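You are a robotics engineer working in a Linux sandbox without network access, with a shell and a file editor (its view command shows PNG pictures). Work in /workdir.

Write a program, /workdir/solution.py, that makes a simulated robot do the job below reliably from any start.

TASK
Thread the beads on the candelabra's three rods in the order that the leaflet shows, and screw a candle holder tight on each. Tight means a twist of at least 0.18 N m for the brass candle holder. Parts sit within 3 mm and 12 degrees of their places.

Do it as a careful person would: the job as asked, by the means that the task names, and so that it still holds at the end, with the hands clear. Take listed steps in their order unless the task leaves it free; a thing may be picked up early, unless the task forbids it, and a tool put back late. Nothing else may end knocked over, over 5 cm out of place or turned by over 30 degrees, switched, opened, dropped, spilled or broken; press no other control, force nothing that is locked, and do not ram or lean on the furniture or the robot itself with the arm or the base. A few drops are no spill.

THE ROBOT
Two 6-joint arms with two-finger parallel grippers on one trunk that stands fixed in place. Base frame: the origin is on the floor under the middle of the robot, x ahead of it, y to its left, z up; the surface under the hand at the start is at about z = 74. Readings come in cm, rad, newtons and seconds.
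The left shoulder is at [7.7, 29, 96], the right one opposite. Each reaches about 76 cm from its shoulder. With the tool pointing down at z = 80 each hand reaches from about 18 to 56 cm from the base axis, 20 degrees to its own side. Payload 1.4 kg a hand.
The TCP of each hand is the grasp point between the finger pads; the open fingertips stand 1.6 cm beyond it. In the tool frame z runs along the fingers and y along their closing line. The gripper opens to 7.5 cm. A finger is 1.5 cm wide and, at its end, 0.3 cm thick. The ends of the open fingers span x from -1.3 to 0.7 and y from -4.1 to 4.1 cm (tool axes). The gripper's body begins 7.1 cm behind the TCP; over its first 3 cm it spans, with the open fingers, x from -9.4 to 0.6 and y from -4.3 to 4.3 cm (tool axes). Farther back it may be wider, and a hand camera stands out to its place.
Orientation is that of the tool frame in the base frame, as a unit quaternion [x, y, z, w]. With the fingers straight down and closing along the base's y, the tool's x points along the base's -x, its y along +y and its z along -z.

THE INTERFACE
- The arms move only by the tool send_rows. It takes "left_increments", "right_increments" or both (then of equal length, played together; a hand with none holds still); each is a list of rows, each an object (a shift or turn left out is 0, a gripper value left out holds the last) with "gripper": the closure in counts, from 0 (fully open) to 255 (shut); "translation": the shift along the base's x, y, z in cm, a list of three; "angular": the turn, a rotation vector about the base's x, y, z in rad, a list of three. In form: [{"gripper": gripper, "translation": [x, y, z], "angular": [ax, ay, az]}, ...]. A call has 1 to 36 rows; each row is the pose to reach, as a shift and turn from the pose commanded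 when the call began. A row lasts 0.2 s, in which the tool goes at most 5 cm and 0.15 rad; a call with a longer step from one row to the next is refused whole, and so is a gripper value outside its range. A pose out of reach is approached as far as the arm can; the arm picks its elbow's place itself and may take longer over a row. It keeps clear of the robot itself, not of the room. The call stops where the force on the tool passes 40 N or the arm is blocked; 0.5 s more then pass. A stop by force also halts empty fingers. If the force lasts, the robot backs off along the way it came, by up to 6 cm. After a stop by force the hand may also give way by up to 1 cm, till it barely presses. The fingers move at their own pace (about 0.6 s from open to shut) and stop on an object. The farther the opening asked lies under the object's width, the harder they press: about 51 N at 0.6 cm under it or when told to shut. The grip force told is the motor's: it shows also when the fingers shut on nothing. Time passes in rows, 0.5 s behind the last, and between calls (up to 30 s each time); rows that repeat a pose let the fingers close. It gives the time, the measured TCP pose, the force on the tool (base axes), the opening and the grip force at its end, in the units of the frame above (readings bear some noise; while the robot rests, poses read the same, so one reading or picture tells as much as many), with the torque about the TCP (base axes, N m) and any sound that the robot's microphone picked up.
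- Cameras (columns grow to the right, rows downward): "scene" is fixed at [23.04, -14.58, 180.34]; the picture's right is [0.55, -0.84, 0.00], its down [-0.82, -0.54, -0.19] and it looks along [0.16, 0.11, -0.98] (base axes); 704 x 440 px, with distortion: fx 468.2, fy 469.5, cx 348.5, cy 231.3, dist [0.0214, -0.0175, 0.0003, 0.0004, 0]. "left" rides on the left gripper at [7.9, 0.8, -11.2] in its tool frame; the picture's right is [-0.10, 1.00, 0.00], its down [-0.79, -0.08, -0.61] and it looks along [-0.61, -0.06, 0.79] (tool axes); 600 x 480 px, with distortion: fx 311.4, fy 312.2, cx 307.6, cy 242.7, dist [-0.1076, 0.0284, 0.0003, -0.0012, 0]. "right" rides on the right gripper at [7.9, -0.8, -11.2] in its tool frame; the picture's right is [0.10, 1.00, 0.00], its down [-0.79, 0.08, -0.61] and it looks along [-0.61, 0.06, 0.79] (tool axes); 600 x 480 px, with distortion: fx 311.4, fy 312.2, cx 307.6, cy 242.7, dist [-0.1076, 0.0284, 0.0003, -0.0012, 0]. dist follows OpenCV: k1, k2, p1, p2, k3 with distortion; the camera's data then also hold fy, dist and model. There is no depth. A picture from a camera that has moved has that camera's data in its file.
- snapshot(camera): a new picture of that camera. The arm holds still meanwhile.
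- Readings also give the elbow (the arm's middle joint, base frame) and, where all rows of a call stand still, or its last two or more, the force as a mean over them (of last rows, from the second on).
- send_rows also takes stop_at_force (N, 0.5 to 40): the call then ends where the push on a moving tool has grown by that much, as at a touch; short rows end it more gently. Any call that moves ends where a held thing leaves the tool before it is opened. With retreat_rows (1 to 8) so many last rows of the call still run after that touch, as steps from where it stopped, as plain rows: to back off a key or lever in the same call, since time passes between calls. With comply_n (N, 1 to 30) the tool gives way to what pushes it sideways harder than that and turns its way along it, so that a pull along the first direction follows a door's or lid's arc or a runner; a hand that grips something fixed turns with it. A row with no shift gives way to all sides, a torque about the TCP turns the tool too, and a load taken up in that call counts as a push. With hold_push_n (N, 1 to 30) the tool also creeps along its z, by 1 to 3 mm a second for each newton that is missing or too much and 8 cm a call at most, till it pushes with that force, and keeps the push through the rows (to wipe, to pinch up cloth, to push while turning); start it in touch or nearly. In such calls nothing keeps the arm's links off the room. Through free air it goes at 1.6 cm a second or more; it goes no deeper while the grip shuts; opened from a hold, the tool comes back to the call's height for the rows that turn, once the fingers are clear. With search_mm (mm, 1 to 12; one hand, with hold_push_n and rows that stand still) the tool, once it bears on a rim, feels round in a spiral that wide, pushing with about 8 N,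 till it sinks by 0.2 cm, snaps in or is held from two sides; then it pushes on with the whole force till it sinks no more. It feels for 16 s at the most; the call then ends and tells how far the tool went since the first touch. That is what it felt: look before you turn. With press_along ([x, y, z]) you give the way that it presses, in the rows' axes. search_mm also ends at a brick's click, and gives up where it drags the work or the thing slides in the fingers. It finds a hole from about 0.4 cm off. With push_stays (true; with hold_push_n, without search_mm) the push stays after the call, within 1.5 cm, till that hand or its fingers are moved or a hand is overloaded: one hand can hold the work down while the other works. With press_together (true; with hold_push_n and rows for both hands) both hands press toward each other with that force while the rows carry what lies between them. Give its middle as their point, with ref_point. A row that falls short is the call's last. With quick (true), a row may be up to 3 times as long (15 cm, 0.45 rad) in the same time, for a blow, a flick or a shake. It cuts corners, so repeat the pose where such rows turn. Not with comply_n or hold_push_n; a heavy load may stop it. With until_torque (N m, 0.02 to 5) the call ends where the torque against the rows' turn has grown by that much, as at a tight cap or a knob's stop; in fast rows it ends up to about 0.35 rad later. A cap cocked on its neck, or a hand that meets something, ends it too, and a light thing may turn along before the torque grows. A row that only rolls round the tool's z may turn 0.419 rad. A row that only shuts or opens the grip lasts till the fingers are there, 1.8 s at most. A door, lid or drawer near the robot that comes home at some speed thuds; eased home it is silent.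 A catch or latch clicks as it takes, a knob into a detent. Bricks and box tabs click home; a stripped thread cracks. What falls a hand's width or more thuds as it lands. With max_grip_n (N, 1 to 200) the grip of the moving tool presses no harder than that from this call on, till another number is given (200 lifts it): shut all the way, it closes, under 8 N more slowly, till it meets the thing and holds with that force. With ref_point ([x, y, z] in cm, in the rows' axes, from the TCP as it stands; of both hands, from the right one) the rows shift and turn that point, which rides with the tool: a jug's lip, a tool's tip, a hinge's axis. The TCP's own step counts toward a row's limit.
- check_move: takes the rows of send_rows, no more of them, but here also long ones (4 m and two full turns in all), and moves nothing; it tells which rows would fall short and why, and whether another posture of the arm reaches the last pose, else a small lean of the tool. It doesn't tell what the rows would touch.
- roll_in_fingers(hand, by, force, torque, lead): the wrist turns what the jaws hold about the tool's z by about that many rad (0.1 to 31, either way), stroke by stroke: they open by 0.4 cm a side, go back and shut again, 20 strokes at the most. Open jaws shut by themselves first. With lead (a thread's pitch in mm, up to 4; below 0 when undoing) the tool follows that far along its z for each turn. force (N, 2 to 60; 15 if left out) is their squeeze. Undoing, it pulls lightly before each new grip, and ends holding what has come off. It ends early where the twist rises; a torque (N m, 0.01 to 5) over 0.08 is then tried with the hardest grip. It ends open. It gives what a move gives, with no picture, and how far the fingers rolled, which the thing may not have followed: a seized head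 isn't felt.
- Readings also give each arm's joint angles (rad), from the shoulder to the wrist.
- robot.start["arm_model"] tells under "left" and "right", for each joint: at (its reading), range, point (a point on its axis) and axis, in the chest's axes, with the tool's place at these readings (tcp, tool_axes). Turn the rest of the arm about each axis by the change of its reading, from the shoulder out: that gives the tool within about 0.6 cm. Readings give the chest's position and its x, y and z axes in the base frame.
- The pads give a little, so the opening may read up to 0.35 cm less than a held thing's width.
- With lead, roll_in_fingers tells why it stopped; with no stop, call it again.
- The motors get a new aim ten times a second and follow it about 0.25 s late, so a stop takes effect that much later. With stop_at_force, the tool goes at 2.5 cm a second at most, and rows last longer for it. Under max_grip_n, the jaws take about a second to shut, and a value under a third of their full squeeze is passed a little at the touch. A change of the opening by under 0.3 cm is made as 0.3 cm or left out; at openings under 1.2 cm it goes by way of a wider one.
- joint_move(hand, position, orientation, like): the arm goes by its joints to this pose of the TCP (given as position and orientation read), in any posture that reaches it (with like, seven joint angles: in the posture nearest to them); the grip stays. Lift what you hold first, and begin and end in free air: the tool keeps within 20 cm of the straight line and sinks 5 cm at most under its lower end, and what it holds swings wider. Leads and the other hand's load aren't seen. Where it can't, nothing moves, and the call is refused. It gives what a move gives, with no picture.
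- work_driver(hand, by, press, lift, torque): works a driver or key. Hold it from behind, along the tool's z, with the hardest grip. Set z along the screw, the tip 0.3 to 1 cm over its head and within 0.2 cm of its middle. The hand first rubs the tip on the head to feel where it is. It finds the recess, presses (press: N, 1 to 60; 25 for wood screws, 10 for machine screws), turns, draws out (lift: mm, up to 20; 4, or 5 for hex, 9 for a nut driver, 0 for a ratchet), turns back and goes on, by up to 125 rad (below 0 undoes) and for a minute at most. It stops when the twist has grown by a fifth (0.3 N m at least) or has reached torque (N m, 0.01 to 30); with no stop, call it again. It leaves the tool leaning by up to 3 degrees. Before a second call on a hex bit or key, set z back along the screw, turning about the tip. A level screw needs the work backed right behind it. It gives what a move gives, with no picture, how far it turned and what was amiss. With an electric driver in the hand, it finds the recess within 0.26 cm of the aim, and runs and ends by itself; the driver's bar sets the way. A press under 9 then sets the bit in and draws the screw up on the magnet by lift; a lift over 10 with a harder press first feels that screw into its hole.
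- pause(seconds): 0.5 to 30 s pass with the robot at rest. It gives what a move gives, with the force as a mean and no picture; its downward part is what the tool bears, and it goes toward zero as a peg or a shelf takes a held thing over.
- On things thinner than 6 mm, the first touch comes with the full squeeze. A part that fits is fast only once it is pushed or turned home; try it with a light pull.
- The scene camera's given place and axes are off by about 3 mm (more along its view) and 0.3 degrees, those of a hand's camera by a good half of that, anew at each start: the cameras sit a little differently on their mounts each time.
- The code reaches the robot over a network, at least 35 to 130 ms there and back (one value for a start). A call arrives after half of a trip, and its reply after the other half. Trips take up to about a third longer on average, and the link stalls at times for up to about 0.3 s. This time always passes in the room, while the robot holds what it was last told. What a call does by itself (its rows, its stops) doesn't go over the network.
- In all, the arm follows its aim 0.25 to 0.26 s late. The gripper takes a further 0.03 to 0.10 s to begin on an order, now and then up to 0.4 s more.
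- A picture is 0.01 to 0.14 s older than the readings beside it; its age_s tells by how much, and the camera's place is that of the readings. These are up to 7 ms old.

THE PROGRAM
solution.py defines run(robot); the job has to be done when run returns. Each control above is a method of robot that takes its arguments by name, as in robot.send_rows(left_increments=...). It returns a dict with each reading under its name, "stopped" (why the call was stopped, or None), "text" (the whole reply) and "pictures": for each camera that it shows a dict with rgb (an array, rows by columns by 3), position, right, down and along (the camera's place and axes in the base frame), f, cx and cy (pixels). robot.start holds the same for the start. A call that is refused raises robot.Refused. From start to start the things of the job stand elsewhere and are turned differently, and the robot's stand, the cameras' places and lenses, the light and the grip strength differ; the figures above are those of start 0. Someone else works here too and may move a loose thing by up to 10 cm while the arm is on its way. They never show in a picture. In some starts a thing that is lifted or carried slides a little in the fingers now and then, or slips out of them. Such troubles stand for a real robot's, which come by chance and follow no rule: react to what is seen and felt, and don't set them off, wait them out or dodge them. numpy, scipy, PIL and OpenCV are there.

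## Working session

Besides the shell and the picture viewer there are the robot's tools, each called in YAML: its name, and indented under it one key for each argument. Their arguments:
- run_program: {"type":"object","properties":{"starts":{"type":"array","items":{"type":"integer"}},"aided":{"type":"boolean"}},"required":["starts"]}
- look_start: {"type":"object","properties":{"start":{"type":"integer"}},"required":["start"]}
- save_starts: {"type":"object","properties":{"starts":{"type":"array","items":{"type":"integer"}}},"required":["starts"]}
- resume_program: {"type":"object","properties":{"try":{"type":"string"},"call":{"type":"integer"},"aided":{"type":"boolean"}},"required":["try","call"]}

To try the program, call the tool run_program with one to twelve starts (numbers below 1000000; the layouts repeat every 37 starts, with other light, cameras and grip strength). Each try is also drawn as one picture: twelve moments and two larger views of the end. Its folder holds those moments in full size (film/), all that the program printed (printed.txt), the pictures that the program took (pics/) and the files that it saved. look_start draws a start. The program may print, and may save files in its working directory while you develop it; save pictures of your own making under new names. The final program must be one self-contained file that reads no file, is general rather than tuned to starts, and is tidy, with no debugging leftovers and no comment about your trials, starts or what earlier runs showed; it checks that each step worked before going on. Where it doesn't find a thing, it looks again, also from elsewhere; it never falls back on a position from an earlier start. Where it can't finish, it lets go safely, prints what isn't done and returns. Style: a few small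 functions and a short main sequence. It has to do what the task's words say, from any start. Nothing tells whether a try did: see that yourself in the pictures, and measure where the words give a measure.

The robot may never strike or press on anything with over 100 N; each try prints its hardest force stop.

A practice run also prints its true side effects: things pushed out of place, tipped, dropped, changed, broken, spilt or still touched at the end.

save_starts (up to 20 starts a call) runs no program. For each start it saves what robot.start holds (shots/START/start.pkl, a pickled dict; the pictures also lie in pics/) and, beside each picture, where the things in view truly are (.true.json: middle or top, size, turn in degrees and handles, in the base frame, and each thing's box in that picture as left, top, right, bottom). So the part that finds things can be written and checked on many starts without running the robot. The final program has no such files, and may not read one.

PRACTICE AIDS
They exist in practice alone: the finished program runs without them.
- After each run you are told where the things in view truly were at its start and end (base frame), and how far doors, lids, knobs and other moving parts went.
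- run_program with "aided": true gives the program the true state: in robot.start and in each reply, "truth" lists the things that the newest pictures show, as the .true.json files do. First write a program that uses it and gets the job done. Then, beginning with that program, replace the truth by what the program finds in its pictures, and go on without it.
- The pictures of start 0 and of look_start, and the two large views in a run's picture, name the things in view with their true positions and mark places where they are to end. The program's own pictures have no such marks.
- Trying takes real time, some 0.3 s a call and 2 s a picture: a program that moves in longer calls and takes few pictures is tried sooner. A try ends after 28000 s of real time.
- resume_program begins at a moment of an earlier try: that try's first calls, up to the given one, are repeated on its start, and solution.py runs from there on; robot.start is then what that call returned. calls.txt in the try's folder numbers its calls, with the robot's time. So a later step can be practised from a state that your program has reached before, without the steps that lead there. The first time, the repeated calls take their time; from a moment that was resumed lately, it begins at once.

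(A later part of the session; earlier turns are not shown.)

```bash
cd /workdir && ls dev dev/src && wc -l dev/src/* && cat dev/build.py && cat dev/src/a_core.py
```

```text
dev:
__pycache__
axis.pkl
build.py
cal0.py
cal1.py
cal2.py
cal3.py
cal4.py
cal4h.py
cal5.py
col.pkl
col0.py
col1.py
data.py
geo0.py
info5.pkl
kin.py
kin2.py
lay0.py
logs.py
mont.py
rec.py
rect.py
rig.py
scene.pkl
sol.py
src
t_axis.py
t_axis2.py
t_base.py
t_base2.py
t_cal.py
t_fit.py
t_parts.py
t_scene.py
truecal.pkl
vis0.py
world.pkl

dev/src:
a_core.py
b_view.py
c_parts.py
d_fit.py
d_scene.py
e_arm.py
f_world.py
  222 dev/src/a_core.py
   96 dev/src/b_view.py
  162 dev/src/c_parts.py
  147 dev/src/d_fit.py
  120 dev/src/d_scene.py
  105 dev/src/e_arm.py
  122 dev/src/f_world.py
  974 total
import glob,os
def build(out='/workdir/dev/sol.py'):
    open(out,'w').write(''.join(open(f).read() for f in sorted(glob.glob('/workdir/dev/src/*.py'))))
if __name__=='__main__': build()
"""Thread the beads on the candelabra's rods and screw the candle holders tight.

Lengths are in cm, angles in rad, and places in the robot's base frame.
"""
import copy

import cv2
import numpy as np
from scipy.ndimage import gaussian_filter1d
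from scipy.optimize import least_squares
from scipy.spatial.distance import cdist
from scipy.spatial.transform import Rotation

UP = np.array([0.0, 0.0, 1.0])
DEG = np.pi / 180


class Trouble(Exception):
    """A step did not work."""


def norm(v):
    return np.linalg.norm(v, axis=-1)


def unit(v):
    return np.asarray(v, float) / np.maximum(norm(v), 1e-9)[..., None]


def rotation(vector):
    vector = np.array(vector, float)
    return Rotation.from_rotvec(vector.reshape(-1, 3)).as_matrix().reshape(vector.shape + (3,))


def about(axis, angle):
    """Rotation matrices about the x (0), y (1) or z (2) axis."""
    i, j = (axis + 1) % 3, (axis + 2) % 3
    R = np.zeros(np.shape(angle) + (3, 3))
    R[..., axis, axis] = 1
    R[..., i, i] = R[..., j, j] = np.cos(angle)
    R[..., j, i] = np.sin(angle)
    R[..., i, j] = -R[..., j, i]
    return R


def axes_along(axis):
    """The least rotation that turns the z axis to this direction."""
    return about(2, bearing(axis)) @ about(1, np.arccos(np.clip(axis[..., 2], -1, 1))) @ about(2, -bearing(axis))


def apply(R, v):
    return np.einsum("...ij,...j->...i", R, np.asarray(v, float))


def inverse(R):
    return np.swapaxes(R, -1, -2)


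def bearing(v):
    return np.arctan2(v[..., 1], v[..., 0])


def wrap(angle):
    return (angle + np.pi) % (2 * np.pi) - np.pi


# ---------------------------------------------------------------- the arms' geometry

SIDE = {"left": 1, "right": -1}
FINGERS_DOWN = np.diag([-1.0, 1.0, -1.0])
UPPER_ARM, FOREARM, WRIST, HAND = 26.4, np.hypot(24.5, 6.0), 7.4, np.array([4.4, 0.0, 16.63])
ELBOW_SKEW = np.arctan2(6.0, 24.5)
JOINT_RANGE = np.array([[-1.9, 1.9], [-1.2, 1.9], [0.2, 2.55], [-1.42, 1.42], [-1.35, 1.35], [-1.9, 1.9]])
JOINT_STIFFNESS = np.array([8000.0, 8000.0, 8000.0, 1000.0, 1000.0, 1000.0])  # N cm / rad
CAMERA_MOUNT = {"left": ([7.818, 0.600, -11.205], [-0.4966, -0.5476, 1.6016]),
                "right": ([7.834, -0.784, -11.222], [-0.5338, -0.4842, 1.4155])}
FINGERTIPS = np.array([[0.55, -3.88, 1.3], [0.55, 3.88, 1.3]])
PLAIN_POSTURE = np.array([0.0, 0.5, 1.6, 0.8, 0.0, 0.0])
USUAL_ERRORS = np.array([[0, 0.005, 0, 0, 0, 0, 0, 0, -0.1, -0.003, -0.016, 0, 0, 0],  # their means and spreads
                         [0.01] * 3 + [0.04] * 3 + [0.15] * 3 + [0.005, 0.007] + [0.25] * 3])


def tool(heading, lean):
    """The tool's axes with the fingers leaning from straight down toward a heading."""
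    return about(2, heading) @ about(1, -np.asarray(lean)) @ FINGERS_DOWN


class Linkage:
    """An arm's joints (yaw, lift, bend, pitch, sway, roll) on a shoulder that may be tilted."""

    def __init__(self, shoulder=(0, 0, 0), tilt=(0, 0, 0)):
        self.shoulder, self.axes = np.array(shoulder, float), rotation(tilt)

    def links(self, q):
        """Elbow, forearm's end, wrist, wrist axes, TCP and tool axes for joint angles q."""
        yaw, lift, bend, pitch, sway, roll = np.moveaxis(np.asarray(q, float), -1, 0)
        plane = self.axes @ about(2, yaw)
        elbow = self.shoulder + apply(plane, [2.0, 0, 0]) + apply(plane @ about(1, lift), UPPER_ARM * UP)
        end = elbow + apply(plane @ about(1, lift + bend), FOREARM * UP)
        axes = plane @ about(1, lift + bend + ELBOW_SKEW + pitch - np.pi)
        wrist = end - apply(axes, WRIST * UP)
        R = axes @ about(0, sway) @ about(2, roll) @ FINGERS_DOWN
        return elbow, end, wrist, axes, wrist + apply(R, HAND), R

    def pose(self, q):
        return self.links(q)[4:]

    def joints(self, p, R):
        """Joint angles for tool poses; out of reach the elbow's angle is negative."""
        w = (p - apply(R, HAND) - self.shoulder) @ self.axes
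        yaw = bearing(w)
        M = about(2, -yaw) @ self.axes.T @ R @ FINGERS_DOWN
        nod, sway = np.arctan2(M[..., 0, 2], M[..., 2, 2]), -np.arcsin(np.clip(M[..., 1, 2], -1, 1))
        out, up = norm(w[..., :2]) - 2.0 + WRIST * np.sin(nod), w[..., 2] + WRIST * np.cos(nod)
        cosine = (out ** 2 + up ** 2 - UPPER_ARM ** 2 - FOREARM ** 2) / (2 * UPPER_ARM * FOREARM)
        bend = np.where(cosine > 1, 1 - cosine, np.arccos(np.clip(cosine, -1, 1)))
        lift = np.arctan2(out, up) - np.arctan2(FOREARM * np.sin(bend), UPPER_ARM + FOREARM * np.cos(bend))
        pitch = nod + np.pi - lift - bend - ELBOW_SKEW
        return np.stack([yaw, lift, bend, pitch, sway, np.arctan2(M[..., 1, 0], M[..., 1, 1])], -1)

    def balls(self, q, hand):
        """Centres (postures, balls, 3) and radii of the hand's balls, the wrist and the forearm."""
        elbow, end, wrist, axes, p, R = self.links(np.atleast_2d(q))
        arm = [wrist + apply(axes, [6.3, 0, 2.3])] + [end + t * (elbow - end) for t in np.linspace(0, 1, 6)]
        centres = np.concatenate([p[:, None] + hand[:, :3] @ inverse(R), np.stack(arm, 1)], 1)
        return centres, np.r_[hand[:, 3], np.full(len(arm), 4.6)]


def joint_room(q):
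    """How far the tightest joint is from the end of its range."""
    return np.minimum(q - JOINT_RANGE[:, 0], JOINT_RANGE[:, 1] - q).min(-1)


def sag(q):
    """How far the joints give under the arm's weight beyond what the motors read."""
    _, lift, bend, pitch, sway, _ = np.moveaxis(np.asarray(q, float), -1, 0)
    nod = lift + bend + ELBOW_SKEW + pitch - np.pi
    hand = -np.sin(nod) * (0.8 + 0.6 * np.cos(sway))
    fore = hand + 5.2 * np.sin(lift + bend)
    torques = [0 * nod, fore + 8.3 * np.sin(lift), fore, hand, -0.6 * np.sin(sway) * np.cos(nod), 0 * nod]
    return np.stack(torques, -1) * [0, 0.0007, 0.001, 0.006, 0.012, 0]


def hand_balls(hand, opening):
    """The gripper and its camera as balls (x, y, z, radius) in the tool's axes."""
    ribs = [((0.45, 1.25, 0.16), (-0.3, -5.0, 1.0)), ((0.0, 1.33, 0.16), (-2.3, -4.8, 0.9)),
            ((-0.4, 1.42, 0.16), (-4.2, -4.4, 0.8)), ((-5.0, -4.9, 0.8), (-8.8, -5.6, 0.6))]
    x, z, r = np.vstack([np.add(a, np.outer(np.linspace(0, 1, 8) ** 1.5, np.subtract(b, a))) for a, b in ribs]).T
    fingers = [np.c_[x, side * (opening / 2 + r), z, r] for side in (-1, 1)]
    rail = [(x, y, -7.1, 1.5) for x in np.linspace(-7.9, -0.9, 5) for y in np.linspace(-2.8, 2.8, 5)]
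    motor = [(-4.4, 0, z, 3.2) for z in (-10.5, -13.0, -16.0)]
    stalk = [(x, 0, -12.4, 0.6) for x in range(-1, 8)] + [(8.8, 0.7 * SIDE[hand], -12.2, 1.55)]
    return np.vstack(fingers + [rail, motor, stalk])


# ---------------------------------------------------------------- obstacles and routes

def box(middle, half, axes=np.eye(3)):
    return np.array(middle, float), axes, np.array(half, float)


class Obstacles:
    """Boxes (middle, axes, half sizes) and balls (x, y, z, radius) that an arm keeps away from."""

    def __init__(self, linkage, boxes, balls):
        self.linkage, self.boxes, self.balls = linkage, boxes, np.reshape(balls, (-1, 4))

    def distance(self, points):
        flat = points.reshape(-1, 3)
        least = (cdist(flat, self.balls[:, :3]) - self.balls[:, 3]).min(1, initial=50.0)
        for middle, axes, half in self.boxes:
            d = np.abs((flat - middle) @ axes) - half
            least = np.minimum(least, norm(np.maximum(d, 0)) + np.minimum(d.max(1), 0))
        return least.reshape(points.shape[:-1])

    def gap(self, q, balls):
        """The least gap between the arm and the obstacles in each posture; -9 past a joint's range."""
        q = np.asarray(q)
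        gaps, valid = np.full(q.shape[:-1], -9.0), joint_room(q) >= 0
        if valid.any():
            centres, radii = self.linkage.balls(q[valid], balls)
            gaps[valid] = (self.distance(centres) - radii).min(1)
        return gaps


def postures_between(a, b, step=3.5, swing=0.12):
    """Postures after a up to b, so close that the tool shifts by step and turns by swing at most."""
    p, R = Linkage().pose(np.linspace(a, b, 9))
    turned = Rotation.from_matrix(R[1:] @ inverse(R[:-1])).magnitude()
    count = int(8 * max(norm(np.diff(p, axis=0)).max() / step, turned.max() / swing)) + 1
    return np.linspace(a, b, count + 1)[1:]


def route(start, goal, obstacles, balls, gap=1.5):
    """Postures to pass on a free way from start to goal, by two detours at most."""
    start = np.clip(start, *JOINT_RANGE.T)
    gap = min(gap, obstacles.gap([start, goal], balls).min() - 0.15)

    def free(a, b):
        return obstacles.gap(postures_between(a, b, 1.5, 0.08), balls).min() >= gap

    def effort(a, b):
        return norm((a - b) * [3.0, 3.0, 2.0, 1.5, 1.0, 0.7])

    if free(start, goal):
        return [goal]
    random = np.random.default_rng(0)
    stops = start + random.uniform(0, 1, (600, 1)) * (goal - start)
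    stops += random.uniform(0.1, 0.7, (600, 1)) * (random.normal(size=(600, 6)) * 0.7 - [0, 0.7, 0, 0, 0, 0])
    stops = stops[obstacles.gap(stops, balls) > 2.5]
    firsts, lasts = [], []
    for stop in stops[np.argsort(effort(start, stops) + effort(stops, goal))]:
        first, last = free(start, stop), free(stop, goal)
        if first and last:
            return [stop, goal]
        pairs = [(stop, b) for b in lasts[-5:] if first] + [(a, stop) for a in firsts[-5:] if last]
        for a, b in pairs:
            if free(a, b):
                return [a, b, goal]
        firsts += [stop] * int(first)
        lasts += [stop] * int(last)
    raise Trouble("found no free way for the arm")
```

```bash
cd /workdir && cat dev/src/b_view.py dev/src/c_parts.py
```

```text
# ---------------------------------------------------------------- pictures

def tint(rgb):
    """Red and blue against green, and the green level, all as logarithms."""
    log = np.log(cv2.GaussianBlur(rgb, (0, 0), 0.8) + 6)
    return log - log[..., 1:2] * np.float32([1, 0, 1])


def wood_tint(views):
    """The tint of the table's wood in these pictures, which stands for their light and colour cast."""
    t = np.vstack([tint(view.rgb)[:200:3, ::3].reshape(-1, 3) for view in views])
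    return np.median(t[(abs(t[:, 0] - 0.2) < 0.15) & (abs(t[:, 2] + 0.33) < 0.17) & (t[:, 1] > np.median(t[:, 1]) - 0.2)], 0)


def likeness(t, colour):
    """How much a tint, taken against the wood's, looks like a colour: 0 to 1."""
    red, level, blue = np.moveaxis(t, -1, 0)
    margins = {"teal": [(-0.5 - red) / 0.3],
               "purple": [(blue - 0.55) / 0.25, (blue - red - 0.35) / 0.2],
               "pink": [(red - 0.28) / 0.2, (blue - 0.3) / 0.15, (red + 0.35 - blue) / 0.2],
               "gold": [(0.14 * np.minimum(level, 0.3) - 0.19 - blue) / 0.15],
               "pale": [(blue - 0.085) / 0.08, (level + 0.6) / 0.3, (0.2 - abs(red + 0.07)) / 0.1],
               "marble": [(blue - 0.085) / 0.08, (level + 0.3) / 0.3, (0.2 - abs(red + 0.07)) / 0.1],
               "felt": [(blue - 0.06) / 0.08, (-0.55 - level) / 0.3, (0.15 - abs(red - 0.08)) / 0.08]}[colour]
    return np.clip(0.5 + np.min(margins, 0), 0, 1)


def fingertips(views):
    """Directions to the ends of the open fingers, which are dark in every picture of a camera."""
    brightest = np.max([cv2.GaussianBlur(view.rgb[..., 1], (0, 0), 0.7) for view in views], 0)
    tips = []
    for left in (195, 360):
        crop = cv2.resize(brightest[175:235, left:left + 60], None, fx=4, fy=4)
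        _, labels, stats, _ = cv2.connectedComponentsWithStats(np.uint8(crop < np.percentile(crop, [3, 50]).mean()))
        rows, columns = np.nonzero(labels == 1 + stats[1:, cv2.CC_STAT_AREA].argmax())
        top = rows < rows.min() + 12
        tips.append([left + (columns[top].mean() - 1.5) / 4, 175 + (rows[top].mean() - 1.5) / 4])
    return views[0].sight_lines(tips)


def sample(image, pixels):
    """The image at pixel places; 0 outside it."""
    flat = np.float32(pixels).reshape(-1, pixels.shape[-2], 2)
    return cv2.remap(image, flat, None, cv2.INTER_LINEAR).reshape(pixels.shape[:-1] + image.shape[2:])


class View:
    """A picture from a hand's camera, with the joint readings at which it was taken."""

    def __init__(self, arm, picture):
        self.arm, self.rgb, self.maps = arm, np.float32(picture["rgb"]), {}
        self.opening = arm.opening
        self.focal = np.array([picture["f"], picture["fy"]])
        self.centre = np.array([picture["cx"], picture["cy"]])
        self.lens = np.array(picture["dist"], float)
        axes = Rotation.from_matrix(np.transpose([picture[k] for k in ("right", "down", "along")])).as_matrix()
        place, turn = CAMERA_MOUNT[arm.hand]
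        R = axes @ rotation(turn).T
        self.reading = arm.nominal.joints(picture["position"] - R @ place, R)
        self.place()

    def place(self):
        self.p, self.R = self.arm.camera(self.arm.corrected(self.reading))

    def like(self, colour):
        if colour not in self.maps:
            self.maps[colour] = likeness(tint(self.rgb) - self.arm.wood, colour)
        return self.maps[colour]

    def project(self, points):
        local = (points - self.p) @ self.R
        xy = local[..., :2] / np.maximum(local[..., 2:], 0.01)
        r2 = np.minimum((xy ** 2).sum(-1, keepdims=True), 4.0)
        k1, k2, p1, p2 = self.lens[:4]
        skew = 2 * xy * (xy @ [p2, p1])[..., None] + r2 * [p2, p1]
        return (xy * (1 + k1 * r2 + k2 * r2 ** 2) + skew) * self.focal + self.centre

    def sight_lines(self, pixels):
        """Directions in the camera's own axes."""
        xy = ((np.reshape(pixels, (-1, 2)) - self.centre) / self.focal)[:, None]
        xy = cv2.undistortPointsIter(xy, np.eye(3), self.lens, None, None, (3, 30, 1e-9))[:, 0]
        return unit(np.c_[xy, np.ones(len(xy))])

    def shows(self, points):
        """Whether points lie in the picture and are not behind the gripper."""
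        u, v = np.moveaxis(self.project(points), -1, 0)
        aside = abs(u - 308) - 11 * self.opening
        return (abs(u - 300) < 295) & (v > 4) & (v < np.where(aside < -12, 330, 188 + 0.8 * np.maximum(aside - 15, 0)))

    def in_hand(self):
        """The same picture for a part between the fingers, in the tool's axes."""
        view = copy.copy(self)
        (view.p, view.R), view.opening = self.arm.mount, 20.0
        return view


# ---------------------------------------------------------------- the parts and their outlines

def ball_profile(radius, half):
    angles = np.linspace(-1, 1, 13) * np.arcsin(half / radius)
    return np.c_[radius * np.cos(angles), radius * np.sin(angles)]


def turned(profile):
    """Points on a convex solid, from the (radius, height) pairs of its side."""
    r, h = np.transpose(profile)[..., None]
    around = np.linspace(0, 2 * np.pi, 48, endpoint=False)
    return np.stack([r * np.cos(around), r * np.sin(around), h + 0 * around], -1).reshape(-1, 3)


class Kind:
    """A sort of part: its colour, its convex pieces round the z axis, and its size in pictures."""

    def __init__(self, name, colour, size, *profiles):
        self.name, self.colour, self.size = name, colour, size
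        self.pieces = [turned(profile) for profile in profiles]
        self.points = np.vstack(self.pieces)
        self.bottom, self.top = self.points[:, 2].min(), self.points[:, 2].max()
        self.radius = self.points[:, 0].max()
        self.side = np.vstack(profiles)
        self.bulk = norm(self.side).max()

    def reach(self, cosine):
        """How far the part reaches in a direction at this cosine to its axis."""
        cosine = np.asarray(cosine)[..., None]
        return (self.side[:, 0] * np.sqrt(np.maximum(1 - cosine ** 2, 0)) + self.side[:, 1] * cosine).max(-1)

    def tilt(self, axis):
        """How far an axis is from upright; either end of a bead may be up."""
        return np.arccos(np.clip(axis[..., 2] if self is HOLDER else abs(axis[..., 2]), -1, 1))


BARREL = np.linspace(-1, 1, 9)
TEAL = Kind("teal bead", "teal", 1.6, ball_profile(1.6, 1.5))
PEARL = Kind("pearl", "pale", 1.17, ball_profile(1.2, 1.07))
PURPLE = Kind("purple bead", "purple", 1.1, np.c_[1.0 - 0.32 * BARREL ** 2, 1.3 * BARREL])
PINK = Kind("pink bead", "pink", 1.22, [(0.75, -0.9), (1.3, -0.33), (1.3, 0.33), (0.75, 0.9)])
GOLD = Kind("gold spacer", "gold", 0.92, [(0.8, -0.55), (0.95, -0.4), (0.95, 0.4), (0.8, 0.55)])
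HOLDER = Kind("candle holder", "gold", 2.1, [(1.02, -2.0), (1.02, -0.85)],
              [(1.02, -0.85), (2.0, -0.5), (2.0, -0.35)], [(1.3, -0.4), (1.3, 1.8)])
KINDS = [TEAL, PEARL, PURPLE, PINK, GOLD, HOLDER]
TABLE, MAT, MARBLE = 74.0, 75.1, 77.1
COMPASS = about(2, np.linspace(0, 2 * np.pi, 16, endpoint=False))[:, :, 0]
AXES = np.vstack([UP] + [apply(about(2, np.linspace(0, 2 * np.pi, int(50 * np.sin(tilt)) + 1, endpoint=False)), about(1, tilt) @ UP)
                         for tilt in np.linspace(0, np.pi, 25)[1:]])


def blobs(view):
    """Patches that may be parts: kind, direction in the camera's axes, angular radius and reach all round."""
    found = []
    for colour in sorted({kind.colour for kind in KINDS}):
        mask = np.uint8(view.like(colour) > 0.5)
        mask = cv2.morphologyEx(cv2.morphologyEx(mask, cv2.MORPH_CLOSE, np.ones((3, 3))), cv2.MORPH_OPEN, np.ones((3, 3)))
        for contour in cv2.findContours(mask, cv2.RETR_EXTERNAL, cv2.CHAIN_APPROX_SIMPLE)[0]:
            hull = cv2.convexHull(contour)[:, 0]
            area = cv2.contourArea(hull)
            if not 25 < area < 20000 or cv2.contourArea(contour) < 0.6 * area or (hull < 2).any() or (hull > [597, 400]).any():
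                continue
            lines = view.sight_lines(hull + 0.5 * unit(hull - hull.mean(0)))
            axes = axes_along(unit(lines.mean(0)))
            flat = np.float32((lines @ axes)[:, :2] / (lines @ axes)[:, 2:])
            m, (_, sides, _) = cv2.moments(1000 * flat), cv2.minAreaRect(flat)
            middle = np.array([m["m10"], m["m01"]]) / m["m00"] / 1000
            line, reach = axes @ unit([*middle, 1]), ((flat - middle) @ COMPASS[:, :2].T).max(0)
            radius, drop = np.sqrt(m["m00"] / np.pi) / 1000, -(view.R @ line)[2]
            if drop > 0.1 and max(sides) < 2.1 * min(sides):
                size = radius * (view.p[2] - MAT - 0.8) / drop
                found += [(kind, line, radius, reach) for kind in KINDS if kind.colour == colour and 0.68 < size / kind.size < 1.35]
    return found


class Sightings:
    """The blobs of several pictures, and the things that they belong to."""

    def __init__(self, views):
        self.views = views
        rows = [(i, KINDS.index(kind), *blob) for i, view in enumerate(views) for kind, *blob in blobs(view)]
        if not rows:
            raise Trouble("saw no parts")
        self.view, self.kind, self.line, self.radius, self.reach = map(np.array, zip(*rows))

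    def rays(self):
        eyes, axes = np.array([v.p for v in self.views]), np.array([v.R for v in self.views])
        return eyes[self.view], apply(axes[self.view], self.line)

    def groups(self, slack, least):
        """Sets of blobs, one from a picture at most, whose rays meet within an angle of slack, and where."""
        eyes, rays = self.rays()
        seeds = np.vstack([eyes + rays * ((z - eyes[:, 2]) / rays[:, 2])[:, None] for z in (74.7, 76.2, 78.3)])
        miss = norm(unit(seeds[:, None] - eyes) - rays) / slack
        size = self.radius * cdist(seeds, eyes) / np.array([k.size for k in KINDS])[self.kind]
        votes = np.clip(1 - miss ** 2, 0, 1) * (np.tile(self.kind, 3)[:, None] == self.kind) * (abs(np.log(size)) < 0.3 + 2 * slack)
        groups = []
        while votes.any():
            best = votes[votes.sum(1).argmax()].copy()
            members = [max(np.flatnonzero(self.view == i), key=best.__getitem__) for i in np.unique(self.view[best > 0])]
            votes[:, members] = 0
            votes[np.add.outer(np.arange(3) * len(rays), members).ravel()] = 0
            if len(members) >= least:
                groups.append((np.array(members), meeting_points(eyes[members], rays[members], np.zeros(len(members), int))[0]))
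        return groups

    def kind_of(self, group):
        return KINDS[self.kind[group[0]]]

    def shape_match(self, blob, place):
        """For each of the AXES: how well the part's outline fits a blob, and where its middle then is."""
        view, kind = self.views[self.view[blob]], KINDS[self.kind[blob]]
        axes, distance = view.R @ axes_along(self.line[blob]), norm(place - view.p)
        excess = self.reach[blob] * distance - kind.reach(AXES @ axes @ COMPASS.T)
        shift = excess @ COMPASS / 8
        rest = excess - shift @ COMPASS.T - 0.7 * excess.mean(1, keepdims=True)
        return -np.log((rest ** 2).mean(1) + 0.04 ** 2), view.p + (shift + distance * UP) @ axes.T


def meeting_points(eyes, rays, group, height=76.0, pull=1e-6):
    """Where the rays of each group come closest, drawn slightly toward a height."""
    across = (np.eye(3) - rays[:, :, None] * rays[:, None]) * (rays[:, 2] / (eyes[:, 2] - TABLE))[:, None, None] ** 2
    A, b = np.zeros((group.max() + 1, 3, 3)) + np.diag(pull * UP), np.zeros((group.max() + 1, 3)) + height * pull * UP
    np.add.at(A, group, across)
    np.add.at(b, group, apply(across, eyes))
    return np.linalg.solve(A, b[..., None])[..., 0]


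def calibrate(arms, seen, slacks, board=None):
    """Fit the arms' errors so that the rays to each bead meet, at the height at which it lies."""
    usual, spread = np.tile(USUAL_ERRORS, 2)
    errors = np.concatenate([arm.errors for arm in arms])
    readings = np.array([view.reading for view in seen.views])[seen.view]
    owner = np.array([arms.index(view.arm) for view in seen.views])[seen.view]
    tips = [fingertips([view for view in seen.views if view.arm is arm]) for arm in arms]

    def misses(x, rows, group, heights, leeway, noise):
        eyes, rays = np.zeros((2, len(rows), 3))
        for i, arm in enumerate(arms):
            arm.set_errors(x.reshape(2, -1)[i])
            own = owner[rows] == i
            eyes[own], axes = arm.camera(arm.corrected(readings[rows[own]]))
            rays[own] = apply(axes, seen.line[rows[own]])
        points = meeting_points(eyes, rays, group)
        r = np.r_[(unit(points[group] - eyes) - rays).ravel() / noise, (points[:, 2] - heights) / leeway,
                  np.ravel([arm.tip_lines() - seen_at for arm, seen_at in zip(arms, tips)]) / 0.001]
        return np.r_[np.sign(r) * np.sqrt(2 * np.log1p(r ** 2 / 2)), (x - usual) / spread]

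    for slack in slacks:
        found = [(g, p) for g, p in seen.groups(slack, 3) if seen.kind_of(g) is not HOLDER and abs(p[2] - 76) < 2 + 20 * slack]
        if len(found) < 6:
            raise Trouble("saw too few beads to calibrate the arms")
        groups, points = zip(*found)
        heights = np.array([seen.kind_of(g).top for g in groups]) + (board.level(np.array(points)) if board else MAT - 0.2)
        terms = (np.concatenate(groups), np.repeat(np.arange(len(groups)), [len(g) for g in groups]),
                 heights, 0.1 if board else 0.6, max(slack / 5, 0.0025))
        errors = least_squares(misses, errors, x_scale=spread, max_nfev=12, args=terms).x
        misses(errors, *terms)
        for view in seen.views:
            view.place()
```

```bash
cd /workdir && cat dev/src/d_fit.py dev/src/d_scene.py
```

```text
# ---------------------------------------------------------------- fitting outlines to pictures

class Outline:
    """The rim of a convex piece as a camera sees it."""

    def __init__(self, view, points, colour):
        self.eye, self.colour = view.p, colour
        self.axes = axes_along(unit(points.mean(0) - view.p))
        hull = cv2.convexHull(np.float32(self.flat(points)), returnPoints=False)[:, 0]
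        corners = points[np.r_[hull, hull[0]]]
        self.corners = self.flat(corners)
        lengths = np.r_[0, np.cumsum(norm(np.diff(self.corners, axis=0)))]
        stations = np.arange(1, lengths[-1], 2.5)
        self.points, ahead = (np.transpose([np.interp(s, lengths, c) for c in corners.T]) for s in (stations, stations + 0.5))
        self.normals = unit(view.project(ahead) - view.project(self.points)) @ [[0, -1], [1, 0]]

    def flat(self, points):
        local = (points - self.eye) @ self.axes
        return 310 * local[:, :2] / np.maximum(local[:, 2:], 0.01)

    def covers(self, points, margin=2.0):
        normals = unit(np.diff(self.corners, axis=0)) @ [[0, -1], [1, 0]]
        return (self.flat(points) @ normals.T - (self.corners[:-1] * normals).sum(1)).max(1) < margin


def edge_profiles(view, colour, pixels, normals, reach):
    """In half-pixel steps along each normal: the picture's slope, and its clearness as that colour's rim."""
    places = pixels[:, None] + np.arange(-reach - 2.5, reach + 2.6, 0.5)[:, None] * normals[:, None]
    slope = norm(gaussian_filter1d(sample(view.rgb, places), 1.4, axis=1, order=1))[:, 5:-5] / np.exp(view.arm.wood[1])
    like = sample(view.like(colour), places)
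    return slope, slope / 0.025 * np.clip(0.3 + like[:, :-10] - 0.7 * like[:, 10:], 0.03, 1)


def nearest_edges(slope, clearness):
    """The offset in pixels of the likeliest edge in each profile, and how clear it is: 0 to 1."""
    before, at, after = slope[:, :-2], slope[:, 1:-1], slope[:, 2:]
    steps = (np.arange(at.shape[1]) - at.shape[1] // 2) / 2
    clearness = clearness[:, 1:-1] * (at >= before) * (at > after)
    best = np.arange(len(at)), (np.sqrt(clearness) * (1.6 - abs(steps) / steps[-1])).argmax(1)
    offsets = steps + np.clip(0.25 * (after - before) / np.maximum(2 * at - before - after, 1e-6), -0.25, 0.25)
    return offsets[best], np.minimum(clearness[best], 1)


def common_shift(normals, clearness):
    """The shift in the picture that puts most of an outline on edges, as offsets along its normals."""
    reach = clearness.shape[1] // 4
    shifts = np.mgrid[-reach:reach + 1, -reach:reach + 1].reshape(2, -1).T
    offsets = shifts[norm(shifts) <= reach] @ normals.T
    votes = np.sqrt(np.minimum(clearness, 3))[np.arange(len(normals)), np.int32(2 * (offsets + reach) + 0.5)].sum(1)
    return offsets[(votes * (1 - 0.15 * (offsets ** 2).max(1) / reach ** 2)).argmax()], np.ones(len(normals))


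class Body:
    """Convex pieces, as (points, colour), at a pose p, R with the covariance of its shift and turn."""

    def __init__(self, pieces, p, R, spread):
        self.pieces, self.p, self.R = pieces, np.array(p, float), R
        self.cov = np.diag(np.square(spread))

    def doubt(self, shift, turn):
        """Allow for a further shift and turn of unknown direction."""
        self.cov = self.cov + np.diag(np.repeat([shift, turn], 3) ** 2)

    def outlines(self, view):
        return [Outline(view, self.p + points @ self.R.T, colour) for points, colour in self.pieces]

    def rim(self, view, reach, hiding):
        """Points and normals of the outline in plain sight, and the edge profiles across them."""
        outlines, found = self.outlines(view), []
        for outline in outlines:
            free = view.shows(outline.points)
            for other in outlines + list(hiding):
                if other is not outline and other.colour != "marble":
                    free &= ~other.covers(outline.points)
            if free.any():
                points, normals = outline.points[free], outline.normals[free]
                found.append((points, normals, *edge_profiles(view, outline.colour, view.project(points), normals, reach)))
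        return [np.concatenate(column) for column in zip(*found)]

    def fit(self, view, search=10, hiding=()):
        """Draw the pose to the edges in a picture. Tells what share of the outline lies on clear edges."""
        before, moved = np.linalg.inv(self.cov), np.zeros(6)
        for stage, reach in enumerate((search, 5, 3, 2.5)):
            found = self.rim(view, reach, hiding)
            if not found or len(found[0]) < 10:
                return 0.0
            points, normals, slope, clearness = found
            offsets, clearness = nearest_edges(slope, clearness) if stage else common_shift(normals, clearness)
            pull = ((view.project(points + 0.01 * np.eye(3)[:, None]) - view.project(points)) * normals).sum(-1).T / 0.01
            J, step = np.c_[pull, np.cross(points - self.p, pull)], np.zeros(6)
            for width in np.geomspace(reach, reach / 3, 5):
                weights = clearness / (1 + ((offsets - J @ step) / width) ** 2) ** 2
                knowledge = before + J.T * weights @ J
                step = np.linalg.solve(knowledge, J.T @ (weights * offsets) - before @ moved)
            moved += step
            self.p, self.R = self.p + step[:3], rotation(step[3:]) @ self.R
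        self.cov = np.linalg.inv(knowledge)
        return np.mean(clearness * (abs(offsets - J @ step) < 1))


class Part(Body):
    def __init__(self, kind, p, axis):
        super().__init__([(piece, kind.colour) for piece in kind.pieces], p, axes_along(axis), [0.25] * 3 + [0.04] * 3)
        self.kind = kind

    @property
    def axis(self):
        return self.R[:, 2]

    @property
    def upright(self):
        return self.kind.tilt(self.axis) < 14 * DEG

    def moved(self, p, R):
        """The part in other axes, or carried to another pose."""
        part, turn = copy.copy(self), np.kron(np.eye(2), R)
        part.p, part.R, part.cov = p + R @ self.p, R @ self.R, turn @ self.cov @ turn.T
        return part

    def hole_contrast(self, view):
        """For each of the AXES: how much darker the picture is where a bead's hole would be than round it."""
        facing = AXES @ unit(view.p - self.p)
        ends = AXES * np.sign(facing)[:, None]
        rings = apply(axes_along(ends)[:, None], np.vstack([0.2 * COMPASS[::2], 0.56 * COMPASS[::2]]))
        levels = np.log(sample(view.rgb, view.project((self.p + self.kind.top * ends)[:, None] + rings)).sum(-1) + 20)
        contrast = np.percentile(levels[:, 8:], 25, axis=1) - levels[:, :8].mean(1)
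        return np.clip(contrast, -0.3, 0.7) * (abs(facing) > 0.25) * (self.kind is not HOLDER)


def examine(seen, group, place, level):
    """The part that a group of blobs shows, and how well its outline agrees with the pictures."""
    kind = seen.kind_of(group)
    group = sorted(group, key=lambda blob: norm(seen.views[seen.view[blob]].p - place))[:6]
    views = [seen.views[i] for i in seen.view[group]]
    eyes = np.array([view.p for view in views])
    weights = 1 / np.maximum(norm(eyes - place), 20)
    matches, middles = map(np.array, zip(*[seen.shape_match(blob, place) for blob in group]))
    best = (weights @ matches).argmax()
    guesses = [Part(kind, middle, AXES[best]) for middle in middles[:, best]]
    agreement = np.median([guess.fit(view, 7) for guess, view in zip(guesses, views)])
    axis = AXES[(weights @ (matches + [3 * guess.hole_contrast(view) for guess, view in zip(guesses, views)])).argmax()]
    axis = UP if kind.tilt(axis) < 19 * DEG else axis
    rays = unit([guess.p for guess in guesses] - eyes)
    place = meeting_points(eyes, rays, np.zeros(len(rays), int), level + kind.reach(-axis[2]), 1e-4)[0]
    return Part(kind, place, axis), agreement


# ---------------------------------------------------------------- the board, the candelabra and the leaflet

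CELL = 0.5
PLAN = np.stack(np.meshgrid(np.arange(5, 100, CELL), np.arange(-75, 75, CELL), 0, indexing="ij"), -1)[:, :, 0]


def plan_view(views, colour, height):
    """How much each cell of a level plane looks like a colour in the pictures that show it."""
    points = PLAN + height * UP
    weights = np.array([view.shows(points) for view in views])
    likes = np.array([sample(view.like(colour), view.project(points)) for view in views])
    return np.float32((weights * likes).sum(0) / (weights.sum(0) + 0.3))


def best_rectangle(plan, half, yaws, rim_behind=2.0):
    """Middle, yaw and contrast of the rectangle that stands out most from its rim."""
    span = np.arange(-int((norm(half) + 3) / CELL), int((norm(half) + 3) / CELL) + 1) * CELL
    cells = np.stack(np.meshgrid(span, span, indexing="ij"), -1)

    def best_at(yaw):
        x, y = np.moveaxis(cells @ about(2, yaw)[:2, :2], -1, 0)
        outside = np.maximum(abs(x) - half[0], abs(y) - half[1])
        inner = np.clip(0.5 - outside / CELL, 0, 1) * (outside > -3)
        rim = np.clip(0.5 + outside / CELL, 0, 1) * (outside < 2) * (x < half[0] + rim_behind)
        contrast = cv2.filter2D(plan, -1, inner / inner.sum() - rim / rim.sum(), borderType=cv2.BORDER_CONSTANT)
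        return PLAN.reshape(-1, 3)[contrast.argmax(), :2], yaw, contrast.max()

    yaw = max(map(best_at, yaws), key=lambda found: found[2])[1]
    return max(map(best_at, yaw + np.linspace(-3, 3, 9) * DEG), key=lambda found: found[2])


class Board:
    """The felt board. Its x axis points away from the robot, to where the leaflet stands."""

    HALF = np.array([14.5, 35.0])

    def __init__(self, views):
        middle, yaw, contrast = best_rectangle(plan_view(views, "felt", MAT), self.HALF - 0.6, np.arange(-40, 41, 4) * DEG)
        self.middle, self.axes = np.r_[middle, 0], about(2, yaw)
        paper = plan_view(views, "pale", TABLE) * (abs(self.local(PLAN)[..., 0] - self.HALF[0] - 8) < 10)
        strip, turn, clearness = best_rectangle(paper, np.array([1.5, 21.0]), yaw + np.arange(-12, 13, 4) * DEG, 0)
        if min(contrast, clearness) < 0.3:
            raise Trouble("did not find the board and the leaflet")
        slope = about(2, turn) @ about(1, 25 * DEG)
        self.ground = [box([50, 0, TABLE - 20], [100, 100, 20]), box(self.middle + (MAT - 5) * UP, [*self.HALF, 5], self.axes)]
        self.furniture = [box([*strip, TABLE] + slope @ [3.5, 0, 14], [5, 21.5, 17], slope),
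                          box(self.middle + self.axes @ [50, 0, TABLE], [20, 90, 9], self.axes),
                          box(self.middle + self.axes @ [0, -78, TABLE], [90, 20, 90], self.axes)]

    def local(self, points):
        return (points - self.middle) @ self.axes

    def outside(self, points):
        return (abs(self.local(points)[..., :2]) - self.HALF).max(-1)

    def level(self, points):
        """The height of the surface under points."""
        return np.where(self.outside(points) < 0, MAT, TABLE)


class Stand(Body):
    """The candelabra with the parts that are on its rods. Its y axis runs along the marble's top."""

    HALF = np.array([4.19, 11.5])
    TIPS = np.array([[0, 7.8, 11.5], [0, 0, 14.7], [0, -7.8, 11.5]])
    SPREAD = [0.4, 0.4, 0.2, 0.007, 0.007, 0.025]

    def __init__(self):
        self.stacks = [[], [], []]
        super().__init__([], [0, 0, MARBLE], np.eye(3), self.SPREAD)
        self.build()

    def build(self):
        around = about(2, (np.arange(48) + 0.5) * np.pi / 24)[:, :, 0]
        self.pieces = [(np.sign(around) * [*(self.HALF - 2.7), 0] + 2.7 * around, "marble")]
        for rod, (tip, stack) in enumerate(zip(self.TIPS, self.stacks)):
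            self.pieces += [(piece + middle, kind.colour) for kind, middle in stack for piece in kind.pieces]
            if self.filled(rod) < tip[2]:
                bare = [(0.285, self.filled(rod) - tip[2]), (0.285, -0.7), (0.26, -0.06), (0.2, 0)]
                self.pieces.append((turned(bare) + tip, "gold"))

    def filled(self, rod):
        return max([middle[2] + kind.top for kind, middle in self.stacks[rod]], default=0.0)

    def add(self, rod, kind):
        foot = self.TIPS[rod, 2] - 0.55 if kind is HOLDER else self.filled(rod)
        self.stacks[rod].append((kind, self.TIPS[rod] * [1, 1, 0] + (foot - kind.bottom) * UP))
        self.build()

    def remove(self, rod):
        self.stacks[rod].pop()
        self.build()

    def tip(self, rod):
        return self.p + self.R @ self.TIPS[rod]

    def rest(self, middle=None, yaw=None):
        """Take it to stand level, at a place known only roughly."""
        self.p = np.r_[self.p[:2] if middle is None else middle, MARBLE]
        self.R = about(2, bearing(self.R[:, 0]) if yaw is None else yaw)
        self.cov = np.diag(np.square(self.SPREAD))

    def find(self, views, board):
        marble = plan_view(views, "pale", MARBLE) * (board.outside(PLAN) < 3)
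        middle, yaw, contrast = best_rectangle(marble, self.HALF, bearing(self.R[:, 0]) + np.arange(-90, 90, 6) * DEG)
        if contrast < 0.35:
            raise Trouble("did not find the candelabra")
        self.rest(middle, yaw)

    def outside(self, points):
        return (abs(((points - self.p) @ self.R)[..., :2]) - self.HALF).max(-1)

    def boxes(self):
        rods = [box(self.tip(rod) - 7.5 * UP, [0.3, 0.3, 7.5]) for rod in range(3)]
        return rods + [box(self.p - UP, [*self.HALF, 1], self.R)]

    def balls(self):
        return [(*(self.p + self.R @ middle), kind.bulk) for stack in self.stacks for kind, middle in stack]
```

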